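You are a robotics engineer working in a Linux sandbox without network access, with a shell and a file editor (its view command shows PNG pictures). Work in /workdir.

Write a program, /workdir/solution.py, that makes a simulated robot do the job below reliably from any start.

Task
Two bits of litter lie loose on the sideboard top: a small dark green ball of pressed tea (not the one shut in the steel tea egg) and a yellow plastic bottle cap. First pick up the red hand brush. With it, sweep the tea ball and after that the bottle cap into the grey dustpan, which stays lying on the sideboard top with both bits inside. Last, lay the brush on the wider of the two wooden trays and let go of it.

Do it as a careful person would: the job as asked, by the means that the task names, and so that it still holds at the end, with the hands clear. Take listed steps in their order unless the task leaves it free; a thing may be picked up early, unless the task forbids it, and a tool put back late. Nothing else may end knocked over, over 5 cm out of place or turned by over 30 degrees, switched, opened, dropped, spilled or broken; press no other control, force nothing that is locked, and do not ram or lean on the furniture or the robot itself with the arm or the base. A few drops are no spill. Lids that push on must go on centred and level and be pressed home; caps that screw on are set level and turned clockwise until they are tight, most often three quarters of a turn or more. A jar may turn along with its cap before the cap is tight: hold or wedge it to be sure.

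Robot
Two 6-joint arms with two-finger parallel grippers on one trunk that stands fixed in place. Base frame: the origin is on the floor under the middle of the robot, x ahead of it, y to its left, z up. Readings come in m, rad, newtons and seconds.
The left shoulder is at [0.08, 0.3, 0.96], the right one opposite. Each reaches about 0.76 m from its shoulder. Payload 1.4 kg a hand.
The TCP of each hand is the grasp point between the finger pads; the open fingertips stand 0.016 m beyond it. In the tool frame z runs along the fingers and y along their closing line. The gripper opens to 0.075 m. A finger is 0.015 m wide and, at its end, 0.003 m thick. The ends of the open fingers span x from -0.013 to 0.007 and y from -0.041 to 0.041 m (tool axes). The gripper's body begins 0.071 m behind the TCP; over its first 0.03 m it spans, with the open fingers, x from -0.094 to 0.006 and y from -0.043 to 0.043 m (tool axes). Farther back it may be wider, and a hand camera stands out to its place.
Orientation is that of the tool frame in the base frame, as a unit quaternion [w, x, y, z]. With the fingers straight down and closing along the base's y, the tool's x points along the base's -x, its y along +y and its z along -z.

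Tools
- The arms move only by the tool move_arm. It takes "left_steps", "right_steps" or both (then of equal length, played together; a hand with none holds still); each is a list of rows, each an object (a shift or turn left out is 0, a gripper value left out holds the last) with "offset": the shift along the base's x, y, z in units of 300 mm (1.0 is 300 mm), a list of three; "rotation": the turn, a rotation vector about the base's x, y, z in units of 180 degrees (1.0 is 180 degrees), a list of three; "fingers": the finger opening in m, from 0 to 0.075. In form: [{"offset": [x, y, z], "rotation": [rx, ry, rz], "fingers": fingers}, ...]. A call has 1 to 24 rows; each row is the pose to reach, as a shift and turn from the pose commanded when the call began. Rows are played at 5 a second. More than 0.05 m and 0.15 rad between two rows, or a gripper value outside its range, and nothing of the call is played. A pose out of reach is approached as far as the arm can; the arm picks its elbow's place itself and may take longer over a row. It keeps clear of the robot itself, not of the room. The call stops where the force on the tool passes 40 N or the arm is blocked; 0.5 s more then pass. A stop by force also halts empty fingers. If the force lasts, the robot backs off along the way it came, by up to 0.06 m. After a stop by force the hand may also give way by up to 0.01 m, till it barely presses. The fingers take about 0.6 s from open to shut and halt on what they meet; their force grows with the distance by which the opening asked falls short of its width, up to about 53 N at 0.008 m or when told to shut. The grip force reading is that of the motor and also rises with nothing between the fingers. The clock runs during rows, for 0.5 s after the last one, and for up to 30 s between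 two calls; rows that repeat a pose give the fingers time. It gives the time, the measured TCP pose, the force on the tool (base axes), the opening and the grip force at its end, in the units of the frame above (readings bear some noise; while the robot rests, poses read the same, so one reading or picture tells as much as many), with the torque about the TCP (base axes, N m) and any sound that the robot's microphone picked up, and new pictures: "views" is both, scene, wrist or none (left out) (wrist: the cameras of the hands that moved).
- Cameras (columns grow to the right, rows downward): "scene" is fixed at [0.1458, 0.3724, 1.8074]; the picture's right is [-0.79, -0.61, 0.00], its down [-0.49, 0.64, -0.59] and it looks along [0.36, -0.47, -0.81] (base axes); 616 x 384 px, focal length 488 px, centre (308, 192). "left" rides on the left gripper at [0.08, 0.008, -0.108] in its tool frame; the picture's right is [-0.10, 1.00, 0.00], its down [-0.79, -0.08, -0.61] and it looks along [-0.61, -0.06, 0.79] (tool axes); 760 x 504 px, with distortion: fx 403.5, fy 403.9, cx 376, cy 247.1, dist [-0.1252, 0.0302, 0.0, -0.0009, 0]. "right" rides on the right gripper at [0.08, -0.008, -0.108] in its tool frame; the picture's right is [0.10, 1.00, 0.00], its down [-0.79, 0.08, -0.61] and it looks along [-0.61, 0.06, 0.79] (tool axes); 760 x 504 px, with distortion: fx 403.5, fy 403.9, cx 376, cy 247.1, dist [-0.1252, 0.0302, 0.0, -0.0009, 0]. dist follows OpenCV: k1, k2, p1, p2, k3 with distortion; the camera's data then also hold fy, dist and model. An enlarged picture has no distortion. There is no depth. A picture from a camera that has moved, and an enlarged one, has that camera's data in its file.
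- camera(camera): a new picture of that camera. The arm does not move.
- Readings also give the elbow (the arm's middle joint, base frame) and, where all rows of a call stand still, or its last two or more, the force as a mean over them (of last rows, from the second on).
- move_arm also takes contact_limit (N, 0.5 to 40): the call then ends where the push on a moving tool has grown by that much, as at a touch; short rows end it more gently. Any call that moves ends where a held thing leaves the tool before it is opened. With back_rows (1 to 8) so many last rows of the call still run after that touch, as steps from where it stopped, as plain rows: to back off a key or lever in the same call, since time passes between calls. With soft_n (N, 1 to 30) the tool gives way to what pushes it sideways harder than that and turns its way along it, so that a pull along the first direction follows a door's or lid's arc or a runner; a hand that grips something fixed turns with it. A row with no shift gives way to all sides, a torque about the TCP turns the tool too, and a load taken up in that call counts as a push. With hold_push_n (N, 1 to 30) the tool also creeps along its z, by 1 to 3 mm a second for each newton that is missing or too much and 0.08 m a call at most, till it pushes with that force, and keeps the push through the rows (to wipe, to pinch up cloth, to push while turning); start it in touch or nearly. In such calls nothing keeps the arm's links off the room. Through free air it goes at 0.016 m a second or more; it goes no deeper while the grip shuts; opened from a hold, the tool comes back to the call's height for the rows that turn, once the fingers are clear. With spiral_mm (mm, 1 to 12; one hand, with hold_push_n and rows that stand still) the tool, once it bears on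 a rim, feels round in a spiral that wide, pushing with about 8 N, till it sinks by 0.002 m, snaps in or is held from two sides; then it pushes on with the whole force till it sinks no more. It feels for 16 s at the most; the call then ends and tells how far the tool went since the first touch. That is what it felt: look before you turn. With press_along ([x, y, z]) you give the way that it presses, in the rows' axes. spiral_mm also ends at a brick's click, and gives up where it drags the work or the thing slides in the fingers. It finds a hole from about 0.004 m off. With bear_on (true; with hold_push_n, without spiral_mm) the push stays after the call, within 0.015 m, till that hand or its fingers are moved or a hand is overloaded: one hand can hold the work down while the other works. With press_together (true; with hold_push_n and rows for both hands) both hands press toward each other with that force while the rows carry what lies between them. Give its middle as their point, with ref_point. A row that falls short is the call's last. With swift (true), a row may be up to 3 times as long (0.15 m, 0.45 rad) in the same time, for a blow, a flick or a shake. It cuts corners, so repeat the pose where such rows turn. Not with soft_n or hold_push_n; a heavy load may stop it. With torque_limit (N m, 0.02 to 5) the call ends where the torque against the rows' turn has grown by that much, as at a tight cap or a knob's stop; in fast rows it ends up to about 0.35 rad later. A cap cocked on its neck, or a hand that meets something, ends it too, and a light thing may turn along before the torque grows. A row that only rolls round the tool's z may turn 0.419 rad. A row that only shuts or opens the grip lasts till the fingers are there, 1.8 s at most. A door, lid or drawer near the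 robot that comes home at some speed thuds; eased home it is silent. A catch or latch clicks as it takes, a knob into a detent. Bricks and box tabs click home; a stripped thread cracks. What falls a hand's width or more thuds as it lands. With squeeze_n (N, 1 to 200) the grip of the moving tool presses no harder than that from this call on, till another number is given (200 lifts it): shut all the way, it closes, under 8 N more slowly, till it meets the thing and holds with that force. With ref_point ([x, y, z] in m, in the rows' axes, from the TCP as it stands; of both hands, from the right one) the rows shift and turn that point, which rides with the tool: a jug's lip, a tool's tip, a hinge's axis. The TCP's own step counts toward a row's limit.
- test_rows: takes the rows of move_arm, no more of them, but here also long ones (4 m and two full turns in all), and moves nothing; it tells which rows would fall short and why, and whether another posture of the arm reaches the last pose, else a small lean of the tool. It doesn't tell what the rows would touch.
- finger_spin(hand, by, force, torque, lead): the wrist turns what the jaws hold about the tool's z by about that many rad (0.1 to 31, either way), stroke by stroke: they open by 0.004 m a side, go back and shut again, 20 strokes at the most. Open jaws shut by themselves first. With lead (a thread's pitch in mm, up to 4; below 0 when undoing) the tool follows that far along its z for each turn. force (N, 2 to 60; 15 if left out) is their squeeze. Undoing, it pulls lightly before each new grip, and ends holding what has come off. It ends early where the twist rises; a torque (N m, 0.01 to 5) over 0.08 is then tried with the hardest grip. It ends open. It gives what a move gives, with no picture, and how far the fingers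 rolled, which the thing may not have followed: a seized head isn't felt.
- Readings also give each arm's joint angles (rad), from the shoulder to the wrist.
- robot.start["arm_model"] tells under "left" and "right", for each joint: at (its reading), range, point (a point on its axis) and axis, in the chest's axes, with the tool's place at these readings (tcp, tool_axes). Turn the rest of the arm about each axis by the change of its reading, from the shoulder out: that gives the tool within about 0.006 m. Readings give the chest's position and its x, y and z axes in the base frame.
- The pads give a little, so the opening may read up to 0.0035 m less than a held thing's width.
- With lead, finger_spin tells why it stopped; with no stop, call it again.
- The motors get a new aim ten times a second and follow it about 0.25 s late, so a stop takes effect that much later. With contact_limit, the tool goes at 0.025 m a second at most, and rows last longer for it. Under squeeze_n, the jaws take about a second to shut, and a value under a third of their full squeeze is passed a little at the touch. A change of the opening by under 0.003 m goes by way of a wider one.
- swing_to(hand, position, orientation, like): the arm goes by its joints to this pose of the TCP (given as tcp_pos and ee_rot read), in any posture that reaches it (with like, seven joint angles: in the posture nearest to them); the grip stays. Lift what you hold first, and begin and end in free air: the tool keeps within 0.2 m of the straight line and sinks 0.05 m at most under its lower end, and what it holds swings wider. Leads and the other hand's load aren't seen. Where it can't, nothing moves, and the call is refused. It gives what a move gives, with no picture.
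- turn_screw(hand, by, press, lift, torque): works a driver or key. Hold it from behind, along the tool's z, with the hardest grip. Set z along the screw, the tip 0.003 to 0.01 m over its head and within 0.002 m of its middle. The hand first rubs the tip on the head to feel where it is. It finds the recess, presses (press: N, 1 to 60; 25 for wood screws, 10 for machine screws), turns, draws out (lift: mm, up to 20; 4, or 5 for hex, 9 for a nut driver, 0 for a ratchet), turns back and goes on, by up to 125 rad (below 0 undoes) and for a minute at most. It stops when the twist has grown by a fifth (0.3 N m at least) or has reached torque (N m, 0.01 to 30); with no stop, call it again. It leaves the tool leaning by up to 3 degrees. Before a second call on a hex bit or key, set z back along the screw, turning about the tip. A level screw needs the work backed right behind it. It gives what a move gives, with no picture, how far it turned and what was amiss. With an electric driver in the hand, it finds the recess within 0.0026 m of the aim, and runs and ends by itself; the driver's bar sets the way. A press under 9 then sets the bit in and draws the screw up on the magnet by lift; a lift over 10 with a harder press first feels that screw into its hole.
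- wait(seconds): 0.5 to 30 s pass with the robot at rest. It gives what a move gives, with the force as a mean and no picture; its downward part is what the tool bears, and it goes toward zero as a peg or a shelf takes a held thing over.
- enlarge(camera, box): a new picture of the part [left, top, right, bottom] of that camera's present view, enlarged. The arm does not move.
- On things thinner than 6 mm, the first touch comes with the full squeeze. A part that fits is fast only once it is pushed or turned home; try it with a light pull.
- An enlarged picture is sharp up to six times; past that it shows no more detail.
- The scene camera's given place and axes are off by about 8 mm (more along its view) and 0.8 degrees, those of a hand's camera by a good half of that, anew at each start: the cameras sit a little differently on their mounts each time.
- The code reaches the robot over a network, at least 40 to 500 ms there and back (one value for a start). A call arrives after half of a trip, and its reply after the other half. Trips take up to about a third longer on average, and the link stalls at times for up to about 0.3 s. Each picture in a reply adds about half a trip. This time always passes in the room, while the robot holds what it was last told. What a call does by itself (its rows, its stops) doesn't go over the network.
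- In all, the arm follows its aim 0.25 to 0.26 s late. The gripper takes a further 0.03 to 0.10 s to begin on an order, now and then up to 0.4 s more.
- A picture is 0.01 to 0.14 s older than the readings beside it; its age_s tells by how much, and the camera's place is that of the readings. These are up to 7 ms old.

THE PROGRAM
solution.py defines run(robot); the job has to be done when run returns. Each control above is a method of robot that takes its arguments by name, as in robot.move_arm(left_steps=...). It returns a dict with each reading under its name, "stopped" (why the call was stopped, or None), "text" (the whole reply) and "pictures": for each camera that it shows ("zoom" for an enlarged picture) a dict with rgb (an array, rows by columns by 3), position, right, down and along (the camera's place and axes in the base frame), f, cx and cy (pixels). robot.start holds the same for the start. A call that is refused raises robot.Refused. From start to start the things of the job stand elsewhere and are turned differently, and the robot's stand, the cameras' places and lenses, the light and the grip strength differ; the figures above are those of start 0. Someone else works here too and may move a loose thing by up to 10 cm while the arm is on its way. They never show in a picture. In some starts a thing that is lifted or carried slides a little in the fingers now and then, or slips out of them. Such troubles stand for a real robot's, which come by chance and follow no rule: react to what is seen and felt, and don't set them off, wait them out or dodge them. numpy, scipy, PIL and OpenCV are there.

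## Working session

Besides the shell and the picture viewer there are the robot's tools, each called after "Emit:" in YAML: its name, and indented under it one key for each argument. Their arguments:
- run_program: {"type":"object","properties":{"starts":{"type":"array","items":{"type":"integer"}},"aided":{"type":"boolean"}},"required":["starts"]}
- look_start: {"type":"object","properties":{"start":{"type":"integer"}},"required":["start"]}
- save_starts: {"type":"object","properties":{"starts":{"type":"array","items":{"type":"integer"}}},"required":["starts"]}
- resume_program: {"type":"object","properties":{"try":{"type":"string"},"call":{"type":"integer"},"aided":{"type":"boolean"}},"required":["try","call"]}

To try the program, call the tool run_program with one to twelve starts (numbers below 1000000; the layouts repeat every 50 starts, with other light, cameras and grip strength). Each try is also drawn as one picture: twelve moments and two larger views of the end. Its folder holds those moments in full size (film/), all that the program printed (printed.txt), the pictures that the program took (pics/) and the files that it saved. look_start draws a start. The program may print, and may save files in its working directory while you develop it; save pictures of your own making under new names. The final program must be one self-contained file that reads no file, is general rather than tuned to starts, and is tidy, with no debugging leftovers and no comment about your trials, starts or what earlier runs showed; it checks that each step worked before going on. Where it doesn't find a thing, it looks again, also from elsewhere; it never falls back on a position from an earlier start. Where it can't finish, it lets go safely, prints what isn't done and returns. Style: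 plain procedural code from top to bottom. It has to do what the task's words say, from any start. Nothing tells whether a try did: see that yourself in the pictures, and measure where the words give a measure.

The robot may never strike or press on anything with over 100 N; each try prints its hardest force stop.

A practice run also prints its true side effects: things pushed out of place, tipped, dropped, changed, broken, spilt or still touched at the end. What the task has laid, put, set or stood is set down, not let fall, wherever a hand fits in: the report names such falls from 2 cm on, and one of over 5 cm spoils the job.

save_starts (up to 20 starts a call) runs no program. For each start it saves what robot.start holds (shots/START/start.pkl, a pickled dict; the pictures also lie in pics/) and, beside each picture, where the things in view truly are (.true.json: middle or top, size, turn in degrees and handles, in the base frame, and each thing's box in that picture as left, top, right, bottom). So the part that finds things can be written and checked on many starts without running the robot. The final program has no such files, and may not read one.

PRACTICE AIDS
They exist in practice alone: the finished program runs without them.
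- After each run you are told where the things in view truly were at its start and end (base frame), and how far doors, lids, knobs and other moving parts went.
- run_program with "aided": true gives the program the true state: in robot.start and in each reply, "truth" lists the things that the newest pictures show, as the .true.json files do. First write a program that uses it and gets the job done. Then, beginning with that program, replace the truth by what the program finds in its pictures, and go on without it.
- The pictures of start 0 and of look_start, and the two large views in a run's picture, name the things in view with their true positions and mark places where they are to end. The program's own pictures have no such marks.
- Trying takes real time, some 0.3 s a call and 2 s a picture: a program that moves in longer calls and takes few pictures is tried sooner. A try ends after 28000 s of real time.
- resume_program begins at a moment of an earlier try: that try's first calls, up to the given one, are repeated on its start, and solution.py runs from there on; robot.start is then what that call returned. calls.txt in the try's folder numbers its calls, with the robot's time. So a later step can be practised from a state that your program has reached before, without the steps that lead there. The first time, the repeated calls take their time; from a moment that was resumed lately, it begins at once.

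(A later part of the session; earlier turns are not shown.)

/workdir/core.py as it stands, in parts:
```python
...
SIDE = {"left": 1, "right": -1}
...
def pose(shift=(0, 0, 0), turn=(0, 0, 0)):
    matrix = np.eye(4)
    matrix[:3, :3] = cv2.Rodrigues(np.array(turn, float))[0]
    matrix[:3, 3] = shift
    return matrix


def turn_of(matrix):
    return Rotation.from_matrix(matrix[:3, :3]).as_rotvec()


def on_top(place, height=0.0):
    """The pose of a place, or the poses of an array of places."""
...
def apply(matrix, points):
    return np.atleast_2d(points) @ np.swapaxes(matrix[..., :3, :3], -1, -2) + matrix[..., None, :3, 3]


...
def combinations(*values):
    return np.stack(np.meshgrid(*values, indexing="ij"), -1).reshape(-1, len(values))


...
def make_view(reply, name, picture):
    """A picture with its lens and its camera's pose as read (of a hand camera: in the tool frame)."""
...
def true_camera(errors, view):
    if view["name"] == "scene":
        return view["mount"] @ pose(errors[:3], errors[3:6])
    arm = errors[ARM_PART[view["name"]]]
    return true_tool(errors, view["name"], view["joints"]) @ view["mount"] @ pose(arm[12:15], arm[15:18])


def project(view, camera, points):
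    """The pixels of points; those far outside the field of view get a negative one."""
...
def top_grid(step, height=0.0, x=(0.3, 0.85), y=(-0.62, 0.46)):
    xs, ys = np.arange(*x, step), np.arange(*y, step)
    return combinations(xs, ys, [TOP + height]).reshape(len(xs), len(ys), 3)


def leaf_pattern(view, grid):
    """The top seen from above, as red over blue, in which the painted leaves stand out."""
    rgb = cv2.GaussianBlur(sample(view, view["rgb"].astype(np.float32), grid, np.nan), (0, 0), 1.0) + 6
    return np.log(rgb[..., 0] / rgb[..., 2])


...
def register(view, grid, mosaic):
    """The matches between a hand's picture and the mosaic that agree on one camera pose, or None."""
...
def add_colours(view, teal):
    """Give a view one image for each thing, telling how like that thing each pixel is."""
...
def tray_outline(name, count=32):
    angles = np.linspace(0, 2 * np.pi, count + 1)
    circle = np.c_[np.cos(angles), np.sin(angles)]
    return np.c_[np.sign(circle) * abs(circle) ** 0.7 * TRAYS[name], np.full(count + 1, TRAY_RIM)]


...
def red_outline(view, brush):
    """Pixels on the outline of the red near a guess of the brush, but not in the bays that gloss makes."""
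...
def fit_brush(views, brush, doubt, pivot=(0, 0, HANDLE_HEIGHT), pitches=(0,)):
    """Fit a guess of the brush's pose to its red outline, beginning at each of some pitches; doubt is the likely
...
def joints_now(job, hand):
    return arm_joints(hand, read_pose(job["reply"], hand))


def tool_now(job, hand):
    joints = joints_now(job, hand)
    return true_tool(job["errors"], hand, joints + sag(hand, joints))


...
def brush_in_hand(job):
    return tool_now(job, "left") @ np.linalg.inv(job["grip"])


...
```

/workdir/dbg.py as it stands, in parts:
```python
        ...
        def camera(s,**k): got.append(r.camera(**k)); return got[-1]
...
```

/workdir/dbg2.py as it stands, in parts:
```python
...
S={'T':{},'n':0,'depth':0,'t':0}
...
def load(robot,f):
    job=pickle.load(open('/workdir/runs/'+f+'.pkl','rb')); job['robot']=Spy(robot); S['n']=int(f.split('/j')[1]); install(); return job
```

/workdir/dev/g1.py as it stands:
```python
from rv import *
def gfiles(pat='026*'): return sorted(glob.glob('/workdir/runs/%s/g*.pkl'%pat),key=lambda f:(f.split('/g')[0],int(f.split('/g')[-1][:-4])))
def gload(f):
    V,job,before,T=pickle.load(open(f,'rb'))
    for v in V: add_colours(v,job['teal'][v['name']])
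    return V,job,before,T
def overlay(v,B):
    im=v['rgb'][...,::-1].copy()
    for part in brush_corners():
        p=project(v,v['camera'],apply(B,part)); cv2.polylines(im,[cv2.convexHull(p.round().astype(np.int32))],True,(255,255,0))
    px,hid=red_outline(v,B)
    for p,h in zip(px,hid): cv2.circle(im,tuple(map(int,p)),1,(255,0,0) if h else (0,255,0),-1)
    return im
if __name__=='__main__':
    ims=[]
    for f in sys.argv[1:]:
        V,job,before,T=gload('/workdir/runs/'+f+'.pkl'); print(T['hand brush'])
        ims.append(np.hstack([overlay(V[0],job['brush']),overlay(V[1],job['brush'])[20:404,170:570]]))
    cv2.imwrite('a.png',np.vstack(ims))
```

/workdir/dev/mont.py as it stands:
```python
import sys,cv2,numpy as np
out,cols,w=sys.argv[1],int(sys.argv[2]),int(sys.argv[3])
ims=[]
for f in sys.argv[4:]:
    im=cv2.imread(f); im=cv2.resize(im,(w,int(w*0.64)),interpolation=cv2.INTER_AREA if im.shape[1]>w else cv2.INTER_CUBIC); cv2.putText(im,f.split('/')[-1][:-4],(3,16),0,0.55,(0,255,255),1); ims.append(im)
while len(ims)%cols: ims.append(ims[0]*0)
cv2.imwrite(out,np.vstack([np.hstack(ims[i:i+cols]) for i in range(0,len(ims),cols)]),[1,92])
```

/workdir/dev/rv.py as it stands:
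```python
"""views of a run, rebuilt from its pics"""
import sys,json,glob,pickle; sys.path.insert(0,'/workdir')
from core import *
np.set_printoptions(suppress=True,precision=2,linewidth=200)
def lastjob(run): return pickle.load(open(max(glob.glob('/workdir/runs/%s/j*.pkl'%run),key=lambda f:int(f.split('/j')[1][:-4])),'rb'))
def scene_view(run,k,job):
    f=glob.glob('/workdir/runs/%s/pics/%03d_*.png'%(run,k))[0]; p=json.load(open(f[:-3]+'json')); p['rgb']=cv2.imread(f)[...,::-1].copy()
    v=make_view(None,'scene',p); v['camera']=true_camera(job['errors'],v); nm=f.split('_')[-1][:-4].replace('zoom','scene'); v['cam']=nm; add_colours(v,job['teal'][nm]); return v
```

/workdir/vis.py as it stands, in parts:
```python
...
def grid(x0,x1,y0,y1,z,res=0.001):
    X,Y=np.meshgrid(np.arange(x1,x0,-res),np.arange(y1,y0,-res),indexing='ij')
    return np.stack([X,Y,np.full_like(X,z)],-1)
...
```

```bash
cd /workdir && for s in 1 3 6 7 10 15 17 18 19 21; do echo "$s $(grep -A4 flick runs/032_start$s/trace.txt | grep -E 'tea ball|bottle cap \(' | sed -E 's/.*(tilt.*)/\1/' | tr '\n' ' ') $(grep -m1 dustpan runs/032_start$s/trace.txt | sed -E 's/s\[.*\]//')"; done; sed -n '/flick/,$p' runs/032_start7/trace.txt | cut -c1-150; grep -c . runs/032_start7/trace.txt
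```

```text
1 tilt0 f4 pan [-118.   47.] tilt0 f3 pan [-208.   -5.]   50  dustpan (514 -154 91)  err (-10 -6 0) tilt0 f0
3 tilt180 f3 pan [-155.   19.] tilt0 f4 pan [-112.   31.]   50  dustpan (594 -180 89)  err (-11 -1 0) tilt0 f0
6 tilt0 f4 pan [-145.   54.] tilt0 f4 pan [-136.   19.]   50  dustpan (585 -138 90)  err (26 89 -4) tilt0 f0
7 tilt0 f4 pan [-132.  -10.] tilt0 f4 pan [-121.   42.]   50  dustpan (600 -129 77)  err (-7 -2 0) tilt0 f0
10 tilt0 f3 pan [-148.   67.] tilt0 f3 pan [-141.   28.]   50  dustpan (545 -198 100)  err (1 4 1) tilt0 f0
15 tilt180 f4 pan [-127.   87.] tilt0 f4 pan [-136.    9.]   50  dustpan (591 -137 90)  err (1 0 0) tilt0 f0
17 tilt0 f4 pan [-117.   43.] tilt0 f4 pan [-118.   16.]   50  dustpan (596 -164 93)  err (-3 3 1) tilt0 f0
18 tilt0 f4 pan [-118.   58.] tilt0 f4 pan [-127.    2.]   50  dustpan (578 -85 91)  err (-12 1 1) tilt0 f0
19 tilt0 f4 pan [-128.    6.] tilt0 f4 pan [-127.   34.]   50  dustpan (642 -134 91)  err (2 2 1) tilt0 f0
21 tilt180 f4 pan [-133.  -60.] tilt0 f4 pan [-113.   27.]   50  dustpan (543 -135 90)  err (3 2 0) tilt0 f0
167  pushed floor 0 flick [  6. 210. 210.]
168 SWEEP_IN bottle cap
171  tea ball (556 -254 0) s[ 94. 100.  95.] err (12 -11 0) tilt0 f4 pan [-132.  -10.]
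171  bottle cap (506 -238 0) s[100.  88. 100.] err (-7 0 0) tilt0 f4 pan [-121.   42.]
171 LEAVE_PAN
182 LEAVE_PAN
185  dustpan (598 -129 77) s[42.  2. 36.] err (-7 -2 0) tilt0 f0
185 LAY_BRUSH
192  wide tray (741 242 10) s[80.  9.  0.] err (-5 -5 180) tilt0 f0
200 LAY_BRUSH
206  wide tray (742 242 -170) s[79.  6.  0.] err (-4 -5 0) tilt0 f0
216 LAY_BRUSH
224  wide tray (741 242 -170) s[80.  4.  0.] err (-5 -5 0) tilt0 f0
228  grip [-75.   1.  63.] y0 t46 l0 w21.8 agree 92 h39 true f7 t9 err [ 8.  4. 24.]
228  wide tray (740 243 10) s[61.  2.  0.] err (-6 -4 180) tilt0 f0
228  stand (718 241 -3)
236 LAY_BRUSH
239  brush (720 239 -4) s[56. 77.  0.] err (-4 4 0) tilt0 f8
239  wide tray (741 243 -171) s[62. 39.  0.] err (-5 -4 -1) tilt0 f0
242 dustpan (599 -129 77) s[42. -1. 26.] err (-6 -2 0) tilt0 f0
242 tea ball (564 -243 0) s[94.  0. 95.] err (-5 2 0) tilt0 f4 pan [-119.    9.]
242 bottle cap (532 -238 0) s[100.   0. 100.] err (-6 -1 0) tilt0 f4 pan [-121.   40.]
242 time 290 cpu 54
54
```

View /workdir/runs/032_start7/film.png

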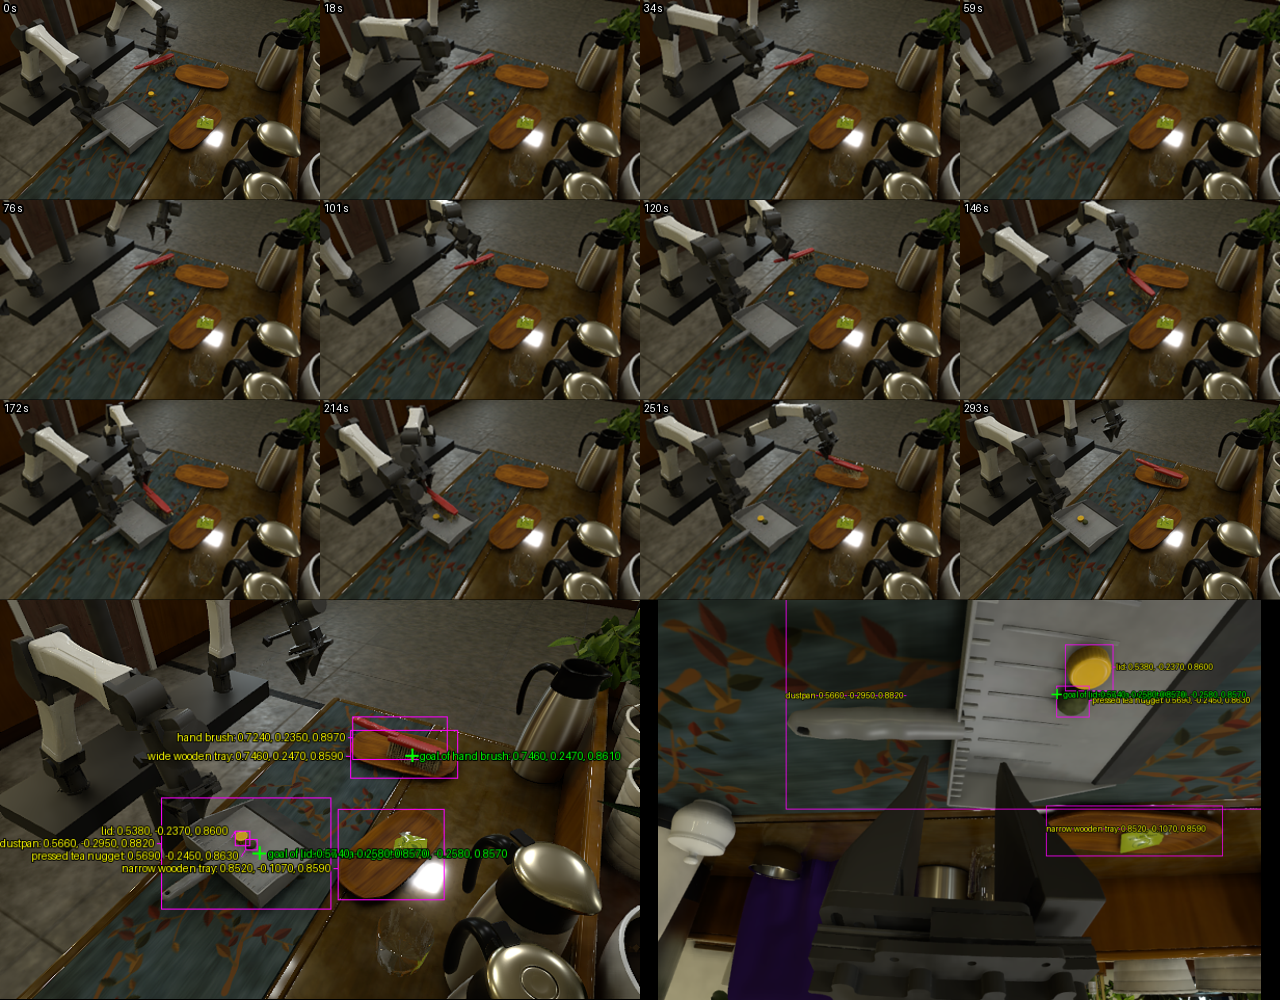

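```bash
cd /workdir && for s in 1 3 6 7 10 15 17 18 19 21; do echo "$s: $(grep ' grip ' runs/032_start$s/trace.txt | sed -E 's/^ *([0-9]+) .* t(-?[0-9]+) l.* agree ([0-9]+) h(-?[0-9]+) true f(-?[0-9]+) t([0-9]+).*/\1:t\2 a\3 h\4\/\5 t\6 |/' | tr '\n' ' ')"; done; cat dev/g4.py | head -30; ls runs/032_start7/pics | tail -42 | grep png | tr '\n' ' '
```

```text
1: 70:t37 a191 h41/40 t1 | 93:t37 a204 h40/38 t1 | 131:t37 a181 h43/44 t0 | 188:t37 a191 h42/42 t1 | 235:t38 a193 h35/38 t2 | 
3: 68:t37 a221 h41/40 t1 | 91:t38 a202 h41/40 t1 | 128:t41 a181 h30/31 t4 | 177:t49 a147 h19/20 t7 | 184:t55 a129 h13/14 t6 | 206:t37 a207 h45/44 t0 | 214:t38 a195 h41/42 t0 | 264:t40 a190 h29/31 t3 | 
6: 68:t18 a166 h42/43 t1 | 75:t18 a125 h40/40 t1 | 100:t37 a194 h43/43 t1 | 123:t37 a228 h44/45 t0 | 159:t38 a178 h42/44 t1 | 203:t38 a170 h42/42 t1 | 236:t37 a201 h40/41 t1 | 284:t37 a184 h38/40 t1 | 
7: 71:t37 a154 h40/40 t1 | 100:t38 a161 h39/37 t2 | 151:t38 a156 h44/42 t1 | 228:t46 a92 h39/7 t9 | 
10: 67:t0 a196 h46/45 t1 | 74:t0 a189 h43/41 t1 | 99:t37 a199 h42/42 t1 | 128:t45 a139 h16/16 t7 | 171:t48 a179 h34/32 t4 | 178:t48 a173 h30/29 t2 | 202:t37 a207 h41/41 t1 | 210:t37 a204 h42/42 t0 | 241:t37 a195 h44/46 t0 | 286:t45 a123 h8/10 t8 | 
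15: 70:t0 a132 h42/43 t1 | 77:t-5 a110 h23/22 t5 | 100:t40 a153 h31/32 t3 | 131:t41 a150 h42/40 t2 | 178:t44 a154 h30/33 t3 | 229:t45 a171 h37/44 t1 | 293:t53 a130 h10/14 t9 | 
17: 67:t0 a172 h44/43 t0 | 74:t0 a161 h44/44 t0 | 98:t37 a221 h46/45 t1 | 121:t37 a173 h41/40 t1 | 161:t37 a169 h42/43 t0 | 218:t37 a184 h46/46 t0 | 265:t37 a182 h39/41 t1 | 
18: 68:t37 a200 h44/45 t1 | 91:t38 a222 h41/42 t1 | 128:t37 a181 h42/43 t0 | 174:t37 a202 h40/42 t0 | 226:t37 a108 h36/37 t2 | 
19: 70:t37 a202 h39/37 t3 | 93:t37 a181 h39/38 t1 | 141:t38 a180 h41/42 t1 | 192:t38 a174 h43/43 t0 | 223:t38 a217 h42/43 t0 | 267:t38 a191 h36/39 t1 | 
21: 68:t17 a136 h43/43 t1 | 75:t17 a120 h40/40 t1 | 100:t37 a171 h42/41 t1 | 135:t37 a220 h43/42 t1 | 184:t37 a236 h41/41 t1 | 227:t37 a161 h38/39 t1 | 
from g2 import *
D=[];runs=[]
for f,V,job,nominal,T in data():
    run=(f.split('/')[-2],round(nominal[0,3],3))
    if run not in runs: runs.append(run); k=0
    k+=1
    if k>5: continue
    B=tool_now(job,'left')@np.linalg.inv(nominal); dp=np.mean(truepitch(T['hand brush']))+np.arcsin(B[2,0]); c=nominal[:3,3]
    if abs(dp)>.03: B=B@pose(c,[0,dp,0])@pose(-c)
    for v in V[:2]:
        px=red_outline(v,B)
        if len(px): D.append(({k:v[k] for k in('camera','lens','dist','name')},px[::2],B,runs.index(run)))
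P0=np.array([s for p in BRUSH_PARTS for s in p]); n=P0.size
def mis(x):
    P=P0+x[:n].reshape(-1,4)*.003; core.BRUSH_PARTS=[P[:3],P[3:]]; H=brush_corners(); out=[3*x[:n],10*x[n:]]
    o=x[n:].reshape(-1,5)
    for v,px,B,r in D:
        G=B@pose(o[r,:3]*.002); d=np.linalg.norm(apply(B,[[0.1,0,0.06],[-0.13,0,0.06]])-v['camera'][:3,3],axis=1)
        a,b=(outside(px+(v['name']=='scene')*o[r,3:]*.003*v['lens'][0,0],project(v,v['camera'],apply(G,p))) for p in H)
        m=np.minimum(a,b)/(1+.0006*v['lens'][0,0]/np.interp(a-b,[-5,5],d)); out.append(np.sign(m)*np.sqrt(np.log1p(m*m)))
    return np.concatenate(out)
x0=np.zeros(n+5*len(runs)); r=least_squares(mis,x0,max_nfev=25)
print(np.sum(mis(x0)**2)/2,r.cost); print((P0+r.x[:n].reshape(-1,4)*.003)*1e3); print((r.x[n:].reshape(-1,5)*[2,2,2,3,3]).round(1).T)
224_zoom.png 225_left.png 226_right.png 235_zoom.png 236_left.png 237_right.png 239_zoom.png 240_left.png 241_right.png 254_zoom.png 255_left.png 256_right.png 258_zoom.png 259_left.png 260_right.png 270_zoom.png 271_left.png 272_right.png 273_zoom.png 274_left.png 275_right.png 
```

```bash
cd /workdir && cat dev/g2.py | head -30; cd runs/032_start7/pics; python3 /workdir/dev/mont.py /workdir/pics/m.png 3 520 224_zoom.png 239_zoom.png 258_zoom.png 225_left.png 240_left.png 259_left.png
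```

```text
from g1 import *
import core,time
def truepitch(t):
    p=np.arcsin(np.clip((t['foot_top_z'][1]-t['foot_top_z'][0])/.2945,0,1))-np.arctan2(.078,.284)
    return np.sign(t['handles'][0][2]-t['centre'][2]-.024)*np.radians(t['tilt']), (t['handles'][0][2]-t['centre'][2]-.024)/.084
def data(pat='026*'):
    for f in gfiles(pat):
        V,job,before,T=gload(f)
        if abs(before[1,3])<1e-9: nominal=before
        yield f,V,job,nominal,T
if __name__=='__main__':
    last=None; E=[]; t0=time.time()
    for f,V,job,nominal,T in data():
        t=T['hand brush']; tool=tool_now(job,'left'); run=f.split('/')[-2]
        if nominal is not globals().get('ln'):
            ln=nominal; seat=np.linalg.inv(fit_brush(V,tool@np.linalg.inv(nominal),np.array([.003,.002,.003,.005,.01,.005]),nominal[:3,3])[0])@tool
        B,n=fit_brush(V,tool@np.linalg.inv(seat),np.array(eval(sys.argv[1])),seat[:3,3],(0,.1,.2))
        tp=np.mean(truepitch(t)); pitch=lambda B:-np.arcsin(B[2,0]); zt=t['centre'][2]-.039-.064*tp
        e=[(np.degrees(pitch(X)-tp),(apply(X,[.064,0,0])[0,2]-zt)*1e3) for X in(job['brush'],B)]; E.append(e)
        if run!=last: print('\n'+run,end=': '); last=run
        print('%d:%.0f,%.0f'%(np.degrees(tp-pitch(tool@np.linalg.inv(nominal))),*e[1]),end='  ')
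    print('\nmean',np.mean(E,0).ravel(),'sd',np.std(E,0).ravel(),(time.time()-t0)/len(E))
```

View /workdir/pics/m.png

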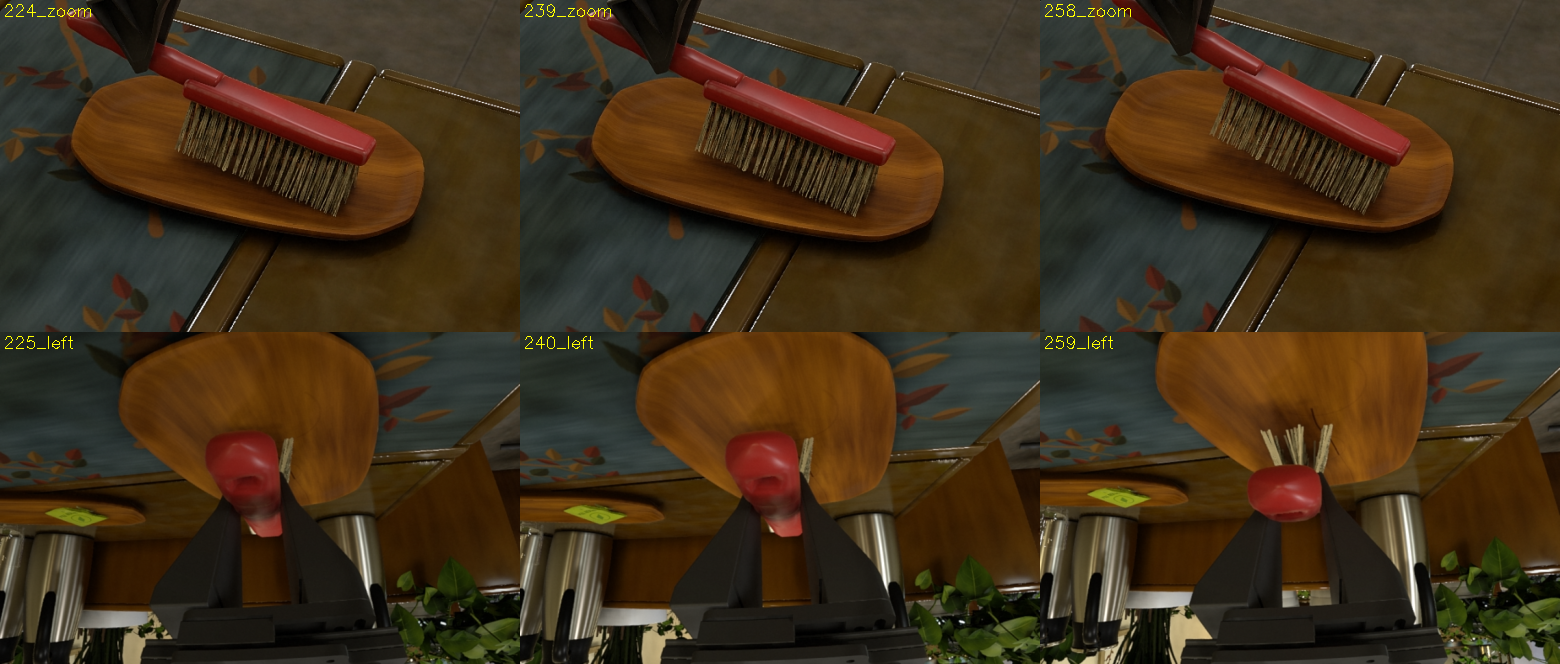

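```bash
cd /workdir && cat dev/g1.py | head -20; cat > dev/g5.py <<'E'
from g2 import *
import json
V,job,before,T=gload('/workdir/runs/032_start7/g228.pkl')
def view(n,name):
    d=json.load(open('/workdir/runs/032_start7/pics/%d_%s.json'%(n,name))); d['rgb']=cv2.imread('/workdir/runs/032_start7/pics/%d_%s.png'%(n,name))[...,::-1].copy(); return d
seat=job['seat']; sets=[(V,tool_now(job,'left'))]
for n in (224,):
    d=view(n+1,'left'); print({k:v for k,v in d.items() if k!='rgb'})
    cam=make_view(None,'scene',d)['mount']; t=cam@np.linalg.inv(V[1]['mount'])
    rep={'left_tcp_pos':t[:3,3],'left_ee_rot':np.roll(Rotation.from_matrix(t[:3,:3]).as_quat(),1)}
    W=[make_view(rep,'scene',view(n,'zoom')),make_view(rep,'left',d)]
    for v in W: v['camera']=true_camera(job['errors'],v); add_colours(v,job['teal'][v['name']])
    sets.append((W,tool_now({**job,'reply':rep},'left')))
print(seat[:3,3]*1e3,T['hand brush'])
for W,tool in sets:
  for doubt in ([0.0015, 0.0005, 0.0005, 0.003, 0.12, 0.003],[0.005, 0.0005, 0.006, 0.003, 0.12, 0.003],[0.005, 0.001, 0.006, 0.05, 0.12, 0.02]):
    for p in (0,.15,.3):
        g=tool@np.linalg.inv(seat)@pose(seat[:3,3],[0,p,0])@pose(-seat[:3,3])
        B,n=fit_brush(W,g,np.array(doubt),seat[:3,3]); G=np.linalg.inv(B)@tool
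        print(doubt[2],p,n,(G[:3,3]*1e3).round(),np.degrees(turn_of(seat@np.linalg.inv(G))).round(),(apply(B,[0,0,.039])[0]*1e3).round())
E
cd dev; python3 g5.py
```

```text
from rv import *
def gfiles(pat='026*'): return sorted(glob.glob('/workdir/runs/%s/g*.pkl'%pat),key=lambda f:(f.split('/g')[0],int(f.split('/g')[-1][:-4])))
def gload(f):
    V,job,before,T=pickle.load(open(f,'rb'))
    for v in V: add_colours(v,job['teal'][v['name']])
    return V,job,before,T
def overlay(v,B):
    im=v['rgb'][...,::-1].copy()
    for part in brush_corners():
        p=project(v,v['camera'],apply(B,part)); cv2.polylines(im,[cv2.convexHull(p.round().astype(np.int32))],True,(255,255,0))
    px,hid=red_outline(v,B)
    for p,h in zip(px,hid): cv2.circle(im,tuple(map(int,p)),1,(255,0,0) if h else (0,255,0),-1)
    return im
if __name__=='__main__':
    ims=[]
    for f in sys.argv[1:]:
        V,job,before,T=gload('/workdir/runs/'+f+'.pkl'); print(T['hand brush'])
        ims.append(np.hstack([overlay(V[0],job['brush']),overlay(V[1],job['brush'])[20:404,170:570]]))
    cv2.imwrite('a.png',np.vstack(ims))
{'position': [0.5217, 0.2516, 1.0012], 'right': [0.0952, 0.9948, 0.0358], 'down': [0.1889, -0.0533, 0.9805], 'along': [0.9774, -0.0866, -0.1931], 'f': 403.5, 'cx': 376.0, 'cy': 247.1, 'fy': 403.9, 'dist': [-0.1252, 0.0302, 0.0, -0.0009, 0], 'model': 'radial', 'age_s': 0.019}
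[-75.51   0.85  62.2 ] {'name': 'hand brush', 'centre': [0.713, 0.235, 0.918], 'size': [0.284, 0.036, 0.078], 'yaw': -4.0, 'tilt': 9, 'foot_top_z': [0.857, 0.98], 'handles': [[0.634, 0.241, 0.956]]}
0.0005 0 92 [-75.   1.  63.] [-0.  9. -0.] [721. 239. 942.]
0.0005 0.15 99 [-76.   1.  63.] [-0.  9. -0.] [722. 239. 942.]
0.0005 0.3 19 [-75.   1.  62.] [-0. 21. -0.] [714. 239. 929.]
0.006 0 93 [-78.   0.  66.] [-0. 12. -0.] [723. 239. 935.]
0.006 0.15 102 [-78.   0.  65.] [-0. 11. -0.] [723. 239. 936.]
0.006 0.3 66 [-76.   0.  73.] [-0. 19. -0.] [713. 239. 920.]
0.006 0 128 [-76.   0.  66.] [-1. 12. -1.] [721. 237. 935.]
0.006 0.15 128 [-76.   0.  65.] [-1. 11. -1.] [721. 237. 938.]
0.006 0.3 101 [-75.   0.  72.] [-1. 18. -1.] [714. 238. 923.]
0.0005 0 70 [-74.   0.  63.] [-0.  0. -0.] [712. 243. 931.]
0.0005 0.15 16 [-75.   1.  63.] [-0. 11. -0.] [707. 243. 918.]
0.0005 0.3 20 [-75.   1.  62.] [-0. 13. -0.] [706. 243. 916.]
0.006 0 94 [-79.   0.  66.] [-0. -0. -0.] [717. 243. 929.]
0.006 0.15 58 [-77.   1.  73.] [-0.  8. -0.] [710. 243. 912.]
0.006 0.3 18 [-71.   1.  65.] [-0. 14. -0.] [701. 243. 912.]
0.006 0 107 [-77.   0.  65.] [ 0.  0. -1.] [715. 243. 929.]
0.006 0.15 86 [-73.   1.  71.] [-1.  7. -1.] [707. 241. 914.]
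0.006 0.3 23 [-71.   0.  65.] [ 0. 14. -0.] [701. 244. 912.]
```

```bash
cd /workdir/dev && python3 - <<'E'
s=open('g1.py').read()
s=s.replace("""    px,hid=red_outline(v,B)
    for p,h in zip(px,hid): cv2.circle(im,tuple(map(int,p)),1,(255,0,0) if h else (0,255,0),-1)""","""    for p in red_outline(v,B): cv2.circle(im,tuple(map(int,p)),1,(0,255,0),-1)""")
open('g1.py','w').write(s)
s=open('g5.py').read()
s=s[:s.index('for W,tool in sets')]+'''ims=[]
for W,tool in sets:
    R=[]
    for p in (0,.1,.2,.3,.4):
      for dz in (0,.01):
        g=tool@np.linalg.inv(seat)@pose(seat[:3,3],[0,p,0])@pose(-seat[:3,3]-[0,0,dz])
        B,n=fit_brush(W,g,np.array([0.005, 0.001, 0.006, 0.05, 0.12, 0.02]),seat[:3,3]); G=np.linalg.inv(B)@tool
        print(dz,p,n,(G[:3,3]*1e3).round(),np.degrees(turn_of(seat@np.linalg.inv(G))).round(),(apply(B,[0,0,.039])[0]*1e3).round()); R.append((n,p+dz,B))
    B=max(R)[2]; ims.append(np.hstack([overlay(W[0],B),overlay(W[1],B)[20:404,170:570]]))
cv2.imwrite('a.png',np.vstack(ims))
'''
open('g5.py','w').write(s)
E
python3 g5.py | tail -20
```

```text
0 0 128 [-76.   0.  66.] [-1. 12. -1.] [721. 237. 935.]
0.01 0 129 [-77.   0.  65.] [-1. 11. -1.] [722. 237. 938.]
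0 0.1 128 [-76.   0.  65.] [-1. 11. -1.] [721. 237. 938.]
0.01 0.1 129 [-76.   0.  65.] [-1. 11. -1.] [721. 237. 937.]
0 0.2 129 [-76.   0.  65.] [-1. 11. -1.] [721. 237. 937.]
0.01 0.2 118 [-77.   0.  66.] [-0. 12. -1.] [720. 237. 934.]
0 0.3 101 [-75.   0.  72.] [-1. 18. -1.] [714. 238. 923.]
0.01 0.3 94 [-75.  -0.  73.] [-0. 19. -0.] [712. 239. 920.]
0 0.4 100 [-75.   0.  72.] [-0. 18. -1.] [714. 238. 922.]
0.01 0.4 97 [-75.  -0.  74.] [-0. 20. -0.] [712. 239. 919.]
0 0 107 [-77.   0.  65.] [ 0.  0. -1.] [715. 243. 929.]
0.01 0 100 [-78.   0.  65.] [ 0. -0. -1.] [716. 243. 929.]
0 0.1 105 [-77.   0.  65.] [ 0.  0. -1.] [715. 243. 929.]
0.01 0.1 93 [-76.   1.  72.] [-1.  7. -1.] [709. 241. 913.]
0 0.2 84 [-74.   1.  71.] [-1.  7. -1.] [707. 241. 914.]
0.01 0.2 93 [-76.   1.  72.] [-1.  7. -1.] [709. 241. 913.]
0 0.3 23 [-71.   0.  65.] [ 0. 14. -0.] [701. 244. 912.]
0.01 0.3 86 [-75.   1.  72.] [-1.  8. -1.] [708. 241. 913.]
0 0.4 25 [-69.   0.  67.] [ 1. 16. -0.] [697. 244. 909.]
0.01 0.4 27 [-68.   0.  70.] [ 1. 19. -0.] [692. 245. 904.]
```

View /workdir/dev/a.png

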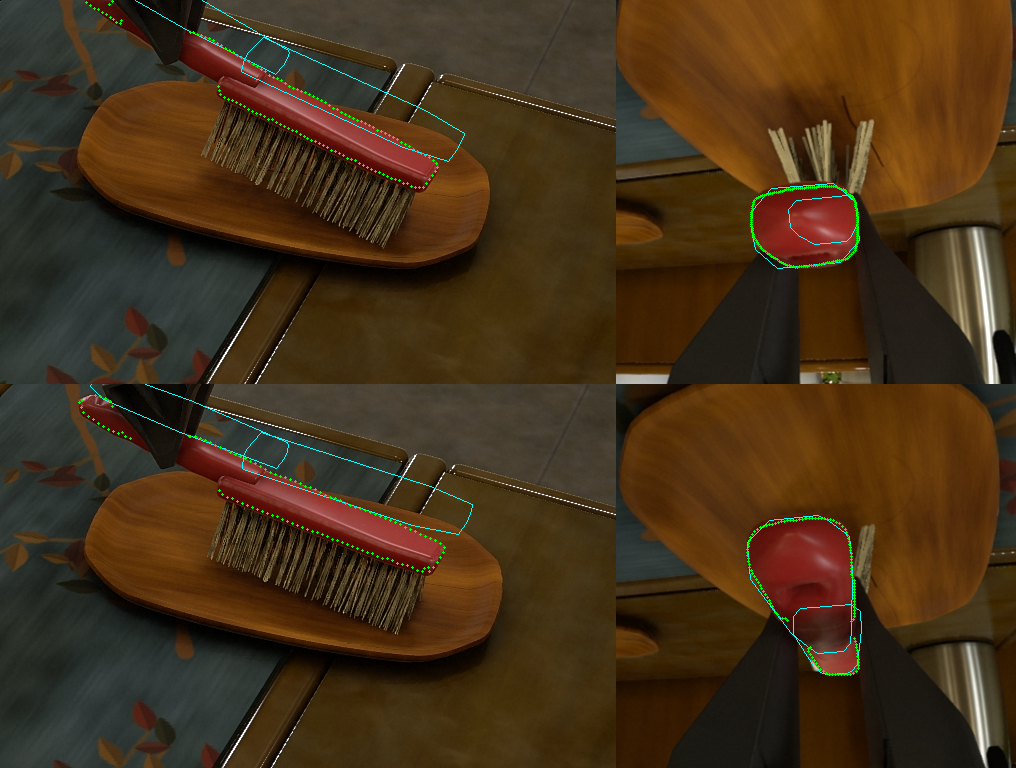

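```bash
cd /workdir/dev && cat >> g5.py <<'E'
ims=[]
for W,tool in sets:
    row=[]
    for v in W[:2]:
        im=v['rgb'][...,::-1].copy()
        for p in project(v,v['camera'],apply(on_top(job['places']['wide tray']),tray_outline('wide tray',64))): cv2.circle(im,tuple(map(int,p)),2,(0,255,0),-1)
        for p in project(v,v['camera'],apply(tool,combinations([-.013,.007],[-.011,.011],[.016,0,-.03]))): cv2.circle(im,tuple(map(int,p)),2,(255,255,0),-1)
        row.append(cv2.resize(im,(600,384)))
    ims.append(np.hstack(row)); print(W[1]['joints'].round(2))
cv2.imwrite('a.png',np.vstack(ims)); print((job['errors'][6:12]).round(3))
E
sed -i 's/^for W,tool in sets:\n    R/XX/' g5.py; python3 - <<'E'
import numpy as np
s=open('/workdir/dev/g5.py').read().replace("from g2 import *","from g2 import *\nnp.set_printoptions(precision=3)")
open('/workdir/dev/g5.py','w').write(s)
E
python3 g5.py | tail -3; cd ..; for s in 1 3 6 10 15 17 18 19 21; do grep -B1 'stand' runs/032_start$s/trace.txt | tail -2 | head -1; done; sed -n '/SWEEP_IN tea/,/flick/p' runs/032_start7/trace.txt | cut -c1-130
```

```text
[-0.11  0.87  0.7   0.8   0.02 -0.07]
[-0.1   0.88  0.71  0.84  0.03 -0.08]
[ 0.006  0.01   0.006  0.054 -0.     0.035]
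235  wide tray (713 200 -90) s[57. 58. 15.] err (-5 -8 -180) tilt0 f0
264  wide tray (695 235 101) s[63. 47.  0.] err (-9 -3 0) tilt0 f0
284  wide tray (736 218 -57) s[67. 50.  6.] err (-5 -3 -2) tilt0 f0
286  wide tray (708 188 -101) s[49. 50. 18.] err (-2 3 1) tilt0 f0
293  wide tray (727 232 137) s[61. 34. 16.] err (3 -2 180) tilt0 f0
265  wide tray (722 278 -108) s[40. 53.  0.] err (-4 4 -177) tilt0 f0
226  wide tray (696 276 23) s[33. 52. -0.] err (-9 -1 0) tilt0 f0
267  wide tray (738 287 -90) s[74. 67.  0.] err (-1 4 1) tilt0 f0
227  wide tray (617 202 28) s[33. 40. 16.] err (5 -1 180) tilt0 f0
 71 SWEEP_IN tea ball
 74   dustpan (603 -129 76) s[46.  0.  5.] err (-4 -3 -1) tilt0 f0
 79   dustpan (600 -129 77) s[38.  0. 18.] err (-7 -2 0) tilt0 f0
 85   dustpan (599 -130 77) s[37.  0.  8.] err (-7 -2 0) tilt0 f0
 86  pinched True w2.7 [-218.   60.   38.] y-90 t23 l0
 89  tea ball (686 1 0) s[96.  0.  0.] err (-8 1 0) tilt0 f0 pan [147. -55.]
 89  bottle cap (565 -24 0) s[100.   0.   0.] err (-5 -4 0) tilt0 f0 pan [96. 57.]
 89  plan 5 tea ball (686 1 -26) [ 49. 213.] pan (630 -91 75)
100  grip [-75.   0.  62.] y0 t38 l0 w21.8 agree 161 h39 true f37 t2 err [-3. -1.  1.] panerr (-8 1 1)
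100  tea ball (684 2 0) s[91.  6.  0.] err (-10 2 0) tilt0 f0 pan [104. -26.]
135  pushed floor 0 
136 SWEEP_IN tea ball
139  tea ball (596 -187 0) s[ 96. 100.  97.] err (-4 -2 0) tilt0 f4 pan [-101.    9.]
139  bottle cap (566 -22 0) s[100. 100.   0.] err (-4 -2 0) tilt0 f0 pan [49. 82.]
139 SWEEP_IN bottle cap
142  tea ball (596 -187 0) s[ 97. 100.  93.] err (-4 -2 0) tilt0 f4 pan [-101.    9.]
142  bottle cap (566 -22 0) s[100. 100.   0.] err (-4 -2 0) tilt0 f0 pan [49. 82.]
142  plan 3 bottle cap (566 -22 -15) [ 57. 210.] pan (560 -123 83)
151  grip [-76.   0.  62.] y0 t38 l0 w21.8 agree 156 h44 true f42 t1 err [-4. -2.  2.] panerr (-8 -2 1)
151  bottle cap (565 -24 0) s[100.  60.   0.] err (-5 -4 0) tilt0 f0 pan [98.  7.]
167  pushed floor 0 flick [  6. 210. 210.]
```

View /workdir/dev/a.png

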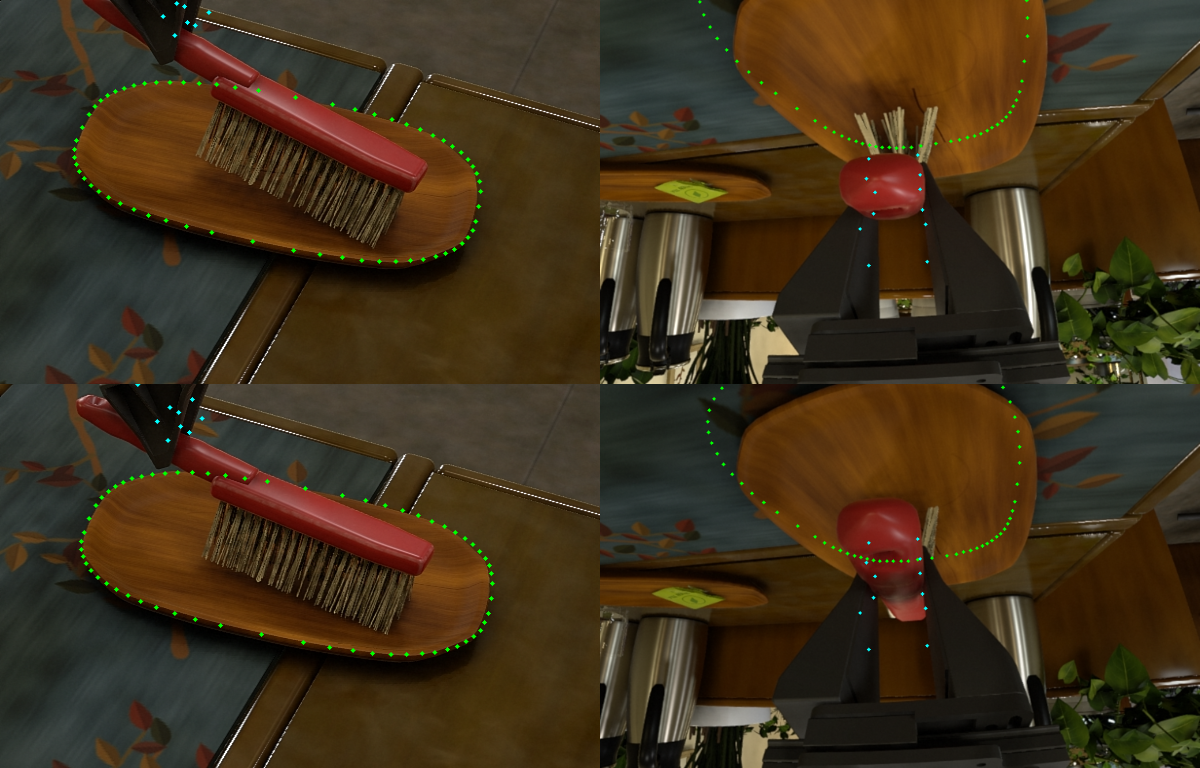

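```bash
cd /workdir/dev && cat > reg.py <<'E'
"""register a run's hand pictures against the calibrated mosaic: reg.py 032_start7 [left]"""
import sys,json,glob,pickle; sys.path.insert(0,'/workdir')
from core import *
np.set_printoptions(suppress=True,precision=1,linewidth=200)
def runviews(run):
    D='/workdir/runs/'+run; job=pickle.load(open(max(glob.glob(D+'/j*.pkl'),key=lambda f:int(f.split('/j')[-1][:-4])),'rb'))
    V0=pickle.load(open(glob.glob(D+'/g*.pkl')[0],'rb'))[0]; M={v['name']:v['mount'] for v in V0}; out=[]
    for f in sorted(glob.glob(D+'/pics/*.png')):
        n,name=f.split('/')[-1][:-4].split('_'); d=json.load(open(f[:-3]+'json')); d['rgb']=cv2.imread(f)[...,::-1].copy(); rep=None
        if name in SIDE:
            t=make_view(None,'scene',d)['mount']@np.linalg.inv(M[name]); rep={name+'_tcp_pos':t[:3,3],name+'_ee_rot':np.roll(Rotation.from_matrix(t[:3,:3]).as_quat(),1)}
        v=make_view(rep,name if name in SIDE else 'scene',d); v['camera']=true_camera(job['errors'],v); v['n']=int(n); out.append(v)
    return job,out
if __name__=='__main__':
    job,V=runviews(sys.argv[1]); grid=top_grid(.001); mosaic=np.zeros(grid.shape[:2],np.float32)
    for v in [v for v in V if v['name']=='scene' and v['n']>0][:4]:
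        p=leaf_pattern(v,grid); mosaic=np.where(np.isnan(p),mosaic,p)
    for v in V:
        if v['name']!=(sys.argv[2:]or['left'])[0]: continue
        m=register(v,grid,mosaic)
        if not m: print(v['n'],'-',end='; '); continue
        f=least_squares(lambda c:np.r_[(project(v,v['camera']@pose(c[:3],c[3:]),m[0])-m[1]).ravel(),c[:3]/.02],np.zeros(6)).x
        print('\n',v['n'],(v['joints']*100).round().astype(int),(f[:3]*1e3).round(),np.degrees(f[3:]),end=' ')
E
python3 reg.py 032_start7
```

```text
0 -; 
 37 [-13  46 118 146  -1 -14] [-3.  7. -1.] [ 0.5 -0.6 -0.6] 
 41 [-65  86  57 139   8 -94] [ 1.  4. -0.] [ 0.7 -0.2 -0.1] 
 45 [-79  32 144  93  34 -62] [4. 2. 4.] [ 1.  -0.4 -0. ] 
 48 [-75  80  69 118  -8 -53] [ 3.  3. -2.] [ 1.2 -0.3  0.1] 
 52 [-68  87  56 141  39 -24] [3. 0. 0.] [ 0.  -0.6 -0.1] 
 56 [-37  85  54 137 -28 118] [ 1. -3. -1.] [-0.5 -0.1  0.1] 
 60 [  6  45 119 144 -50 145] [ 6. -0.  3.] [-0.8 -0.4 -0.7] 66 -; 
 72 [ -61   70   99  148   64 -186] [-11.   5.  -3.] [1.2 0.6 0.8] 
 79 [ -61   65  124  132   64 -185] [-9.  4. -2.] [1.1 0.2 0.5] 
 87 [ -61   65  107  148   63 -185] [-8.  5. -3.] [1.4 0.  0.8] 
 90 [ -61   65  107  148   63 -185] [-8.  5. -3.] [ 1.4 -0.   0.7] 
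 96 [ -61   65  107  148   63 -185] [-8.  5. -3.] [1.4 0.  0.8] 
 103 [ -61   65  108  148   63 -185] [-9.  5. -3.] [1.4 0.1 0.8] 
 107 [ -61   65  108  148   63 -185] [-8.  4. -3.] [1.3 0.1 0.6] 120 -; 
 163 [-56  82  81  81   6 -12] [1. 0. 0.] [ 1.  -0.7 -0.6] 
 166 [-56  82  81  81   6 -12] [1. 0. 1.] [ 1.  -0.6 -0.6] 
 176 [-61  31 162  51  21 -31] [1. 0. 3.] [ 1.1 -0.9 -0.6] 
 198 [-83  51 132  69  33 -51] [3. 0. 2.] [ 1.2 -0.8 -0.1] 
 213 [-68  32 155  82  52 -90] [-1.  2.  2.] [ 1.2 -0.8  0.1] 
 221 [-69  31 155  82  53 -91] [-2.  1.  3.] [ 1.1 -0.6  0. ] 225 -; 
 236 [-69  32 154  82  52 -91] [-8. 16.  6.] [-0.6 -1.2 -2.1] 240 -; 
 255 [-69  32 153  83  52 -90] [-5. 10.  5.] [ 0.1 -0.9 -1.2] 259 -; 
 271 [-16   5 163  91   8 -17] [-1.  1.  3.] [ 0.8 -0.8 -0.9] 
 274 [-16   5 163  91   8 -17] [-2.  1.  3.] [ 0.8 -0.7 -0.9] 
```

```bash
cd /workdir/dev && python3 - <<'E'
from g1 import *
np.set_printoptions(suppress=True,precision=0)
for s in (7,21,19,1):
    M=None; print(s,end=': ')
    for f in gfiles('032_start%d'%s):
        V,job,b,T=pickle.load(open(f,'rb')); M=V[1]['mount'] if M is None else M
        d=V[1]['mount']@np.linalg.inv(M); print(f.split('/g')[-1][:-4],d[:3,3]*1e3,end=' ')
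    print()
E
cd ..; sed -n '190,200p;222,232p' runs/032_start7/calls.txt | cut -c1-220
```

```text
7: 71 [0. 0. 0.] 100 [-0.  1.  1.] 151 [-0.  1.  0.] 228 [1. 1. 2.] 
21: 68 [ 0.  0. -0.] 75 [ 0. -1.  0.] 100 [-1. -1.  1.] 135 [-1. -0.  0.] 184 [-1. -0.  1.] 227 [-2. -1.  0.] 
19: 70 [0. 0. 0.] 93 [-1. -1.  0.] 141 [-1. -0.  0.] 192 [-1. -1.  0.] 223 [-1. -0.  0.] 267 [-1. -0.  0.] 
1: 70 [-0.  0.  0.] 93 [0. 0. 0.] 131 [-0.  1.  0.] 188 [0. 1. 0.] 235 [-0.  1. -0.] 
190 241.3 s enlarge
191 241.5 s camera
192 241.7 s camera
193 245.1 s move_arm
194 245.2 s enlarge
195 245.4 s camera
196 245.7 s camera
197 247.1 s move_arm
198 248.1 s move_arm
199 249.6 s move_arm
200 250.4 s move_arm
222 272.6 s enlarge
223 272.8 s camera
224 273.1 s camera
225 276.3 s move_arm
226 276.4 s enlarge
227 276.7 s camera
228 276.9 s camera
229 279.5 s move_arm
230 280.5 s move_arm
231 281.6 s move_arm
232 282.6 s move_arm
```

```bash
cd /workdir; cat > solution.py <<'E'
import sys; sys.path.insert(0,'/workdir')
from dbg2 import *
def run(robot):
    job=load(robot,'032_start7/j185'); job['reply']=robot.start; np.set_printoptions(precision=3)
    print(robot.start['text'][:900])
    def show():
        r=job['robot'].camera(camera='scene'); t=S['T']['hand brush']
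        print(joints_now(job,'left'),np.array(job['reply']['left_joint angles']),apply(brush_in_hand(job),[0,0,.039]),t['centre'],t['tilt'],t['foot_top_z'],[k for k in r if k.startswith('left')][:2])
    show()
    for d in ([0,0,0],[0,0,.1],[0,-.15,0],[0,.15,0],[0,0,-.1]):
        job['reply']=robot.move_arm(left_steps=[{'offset':d}]*3); show()
E
```

```text
(no output)
```

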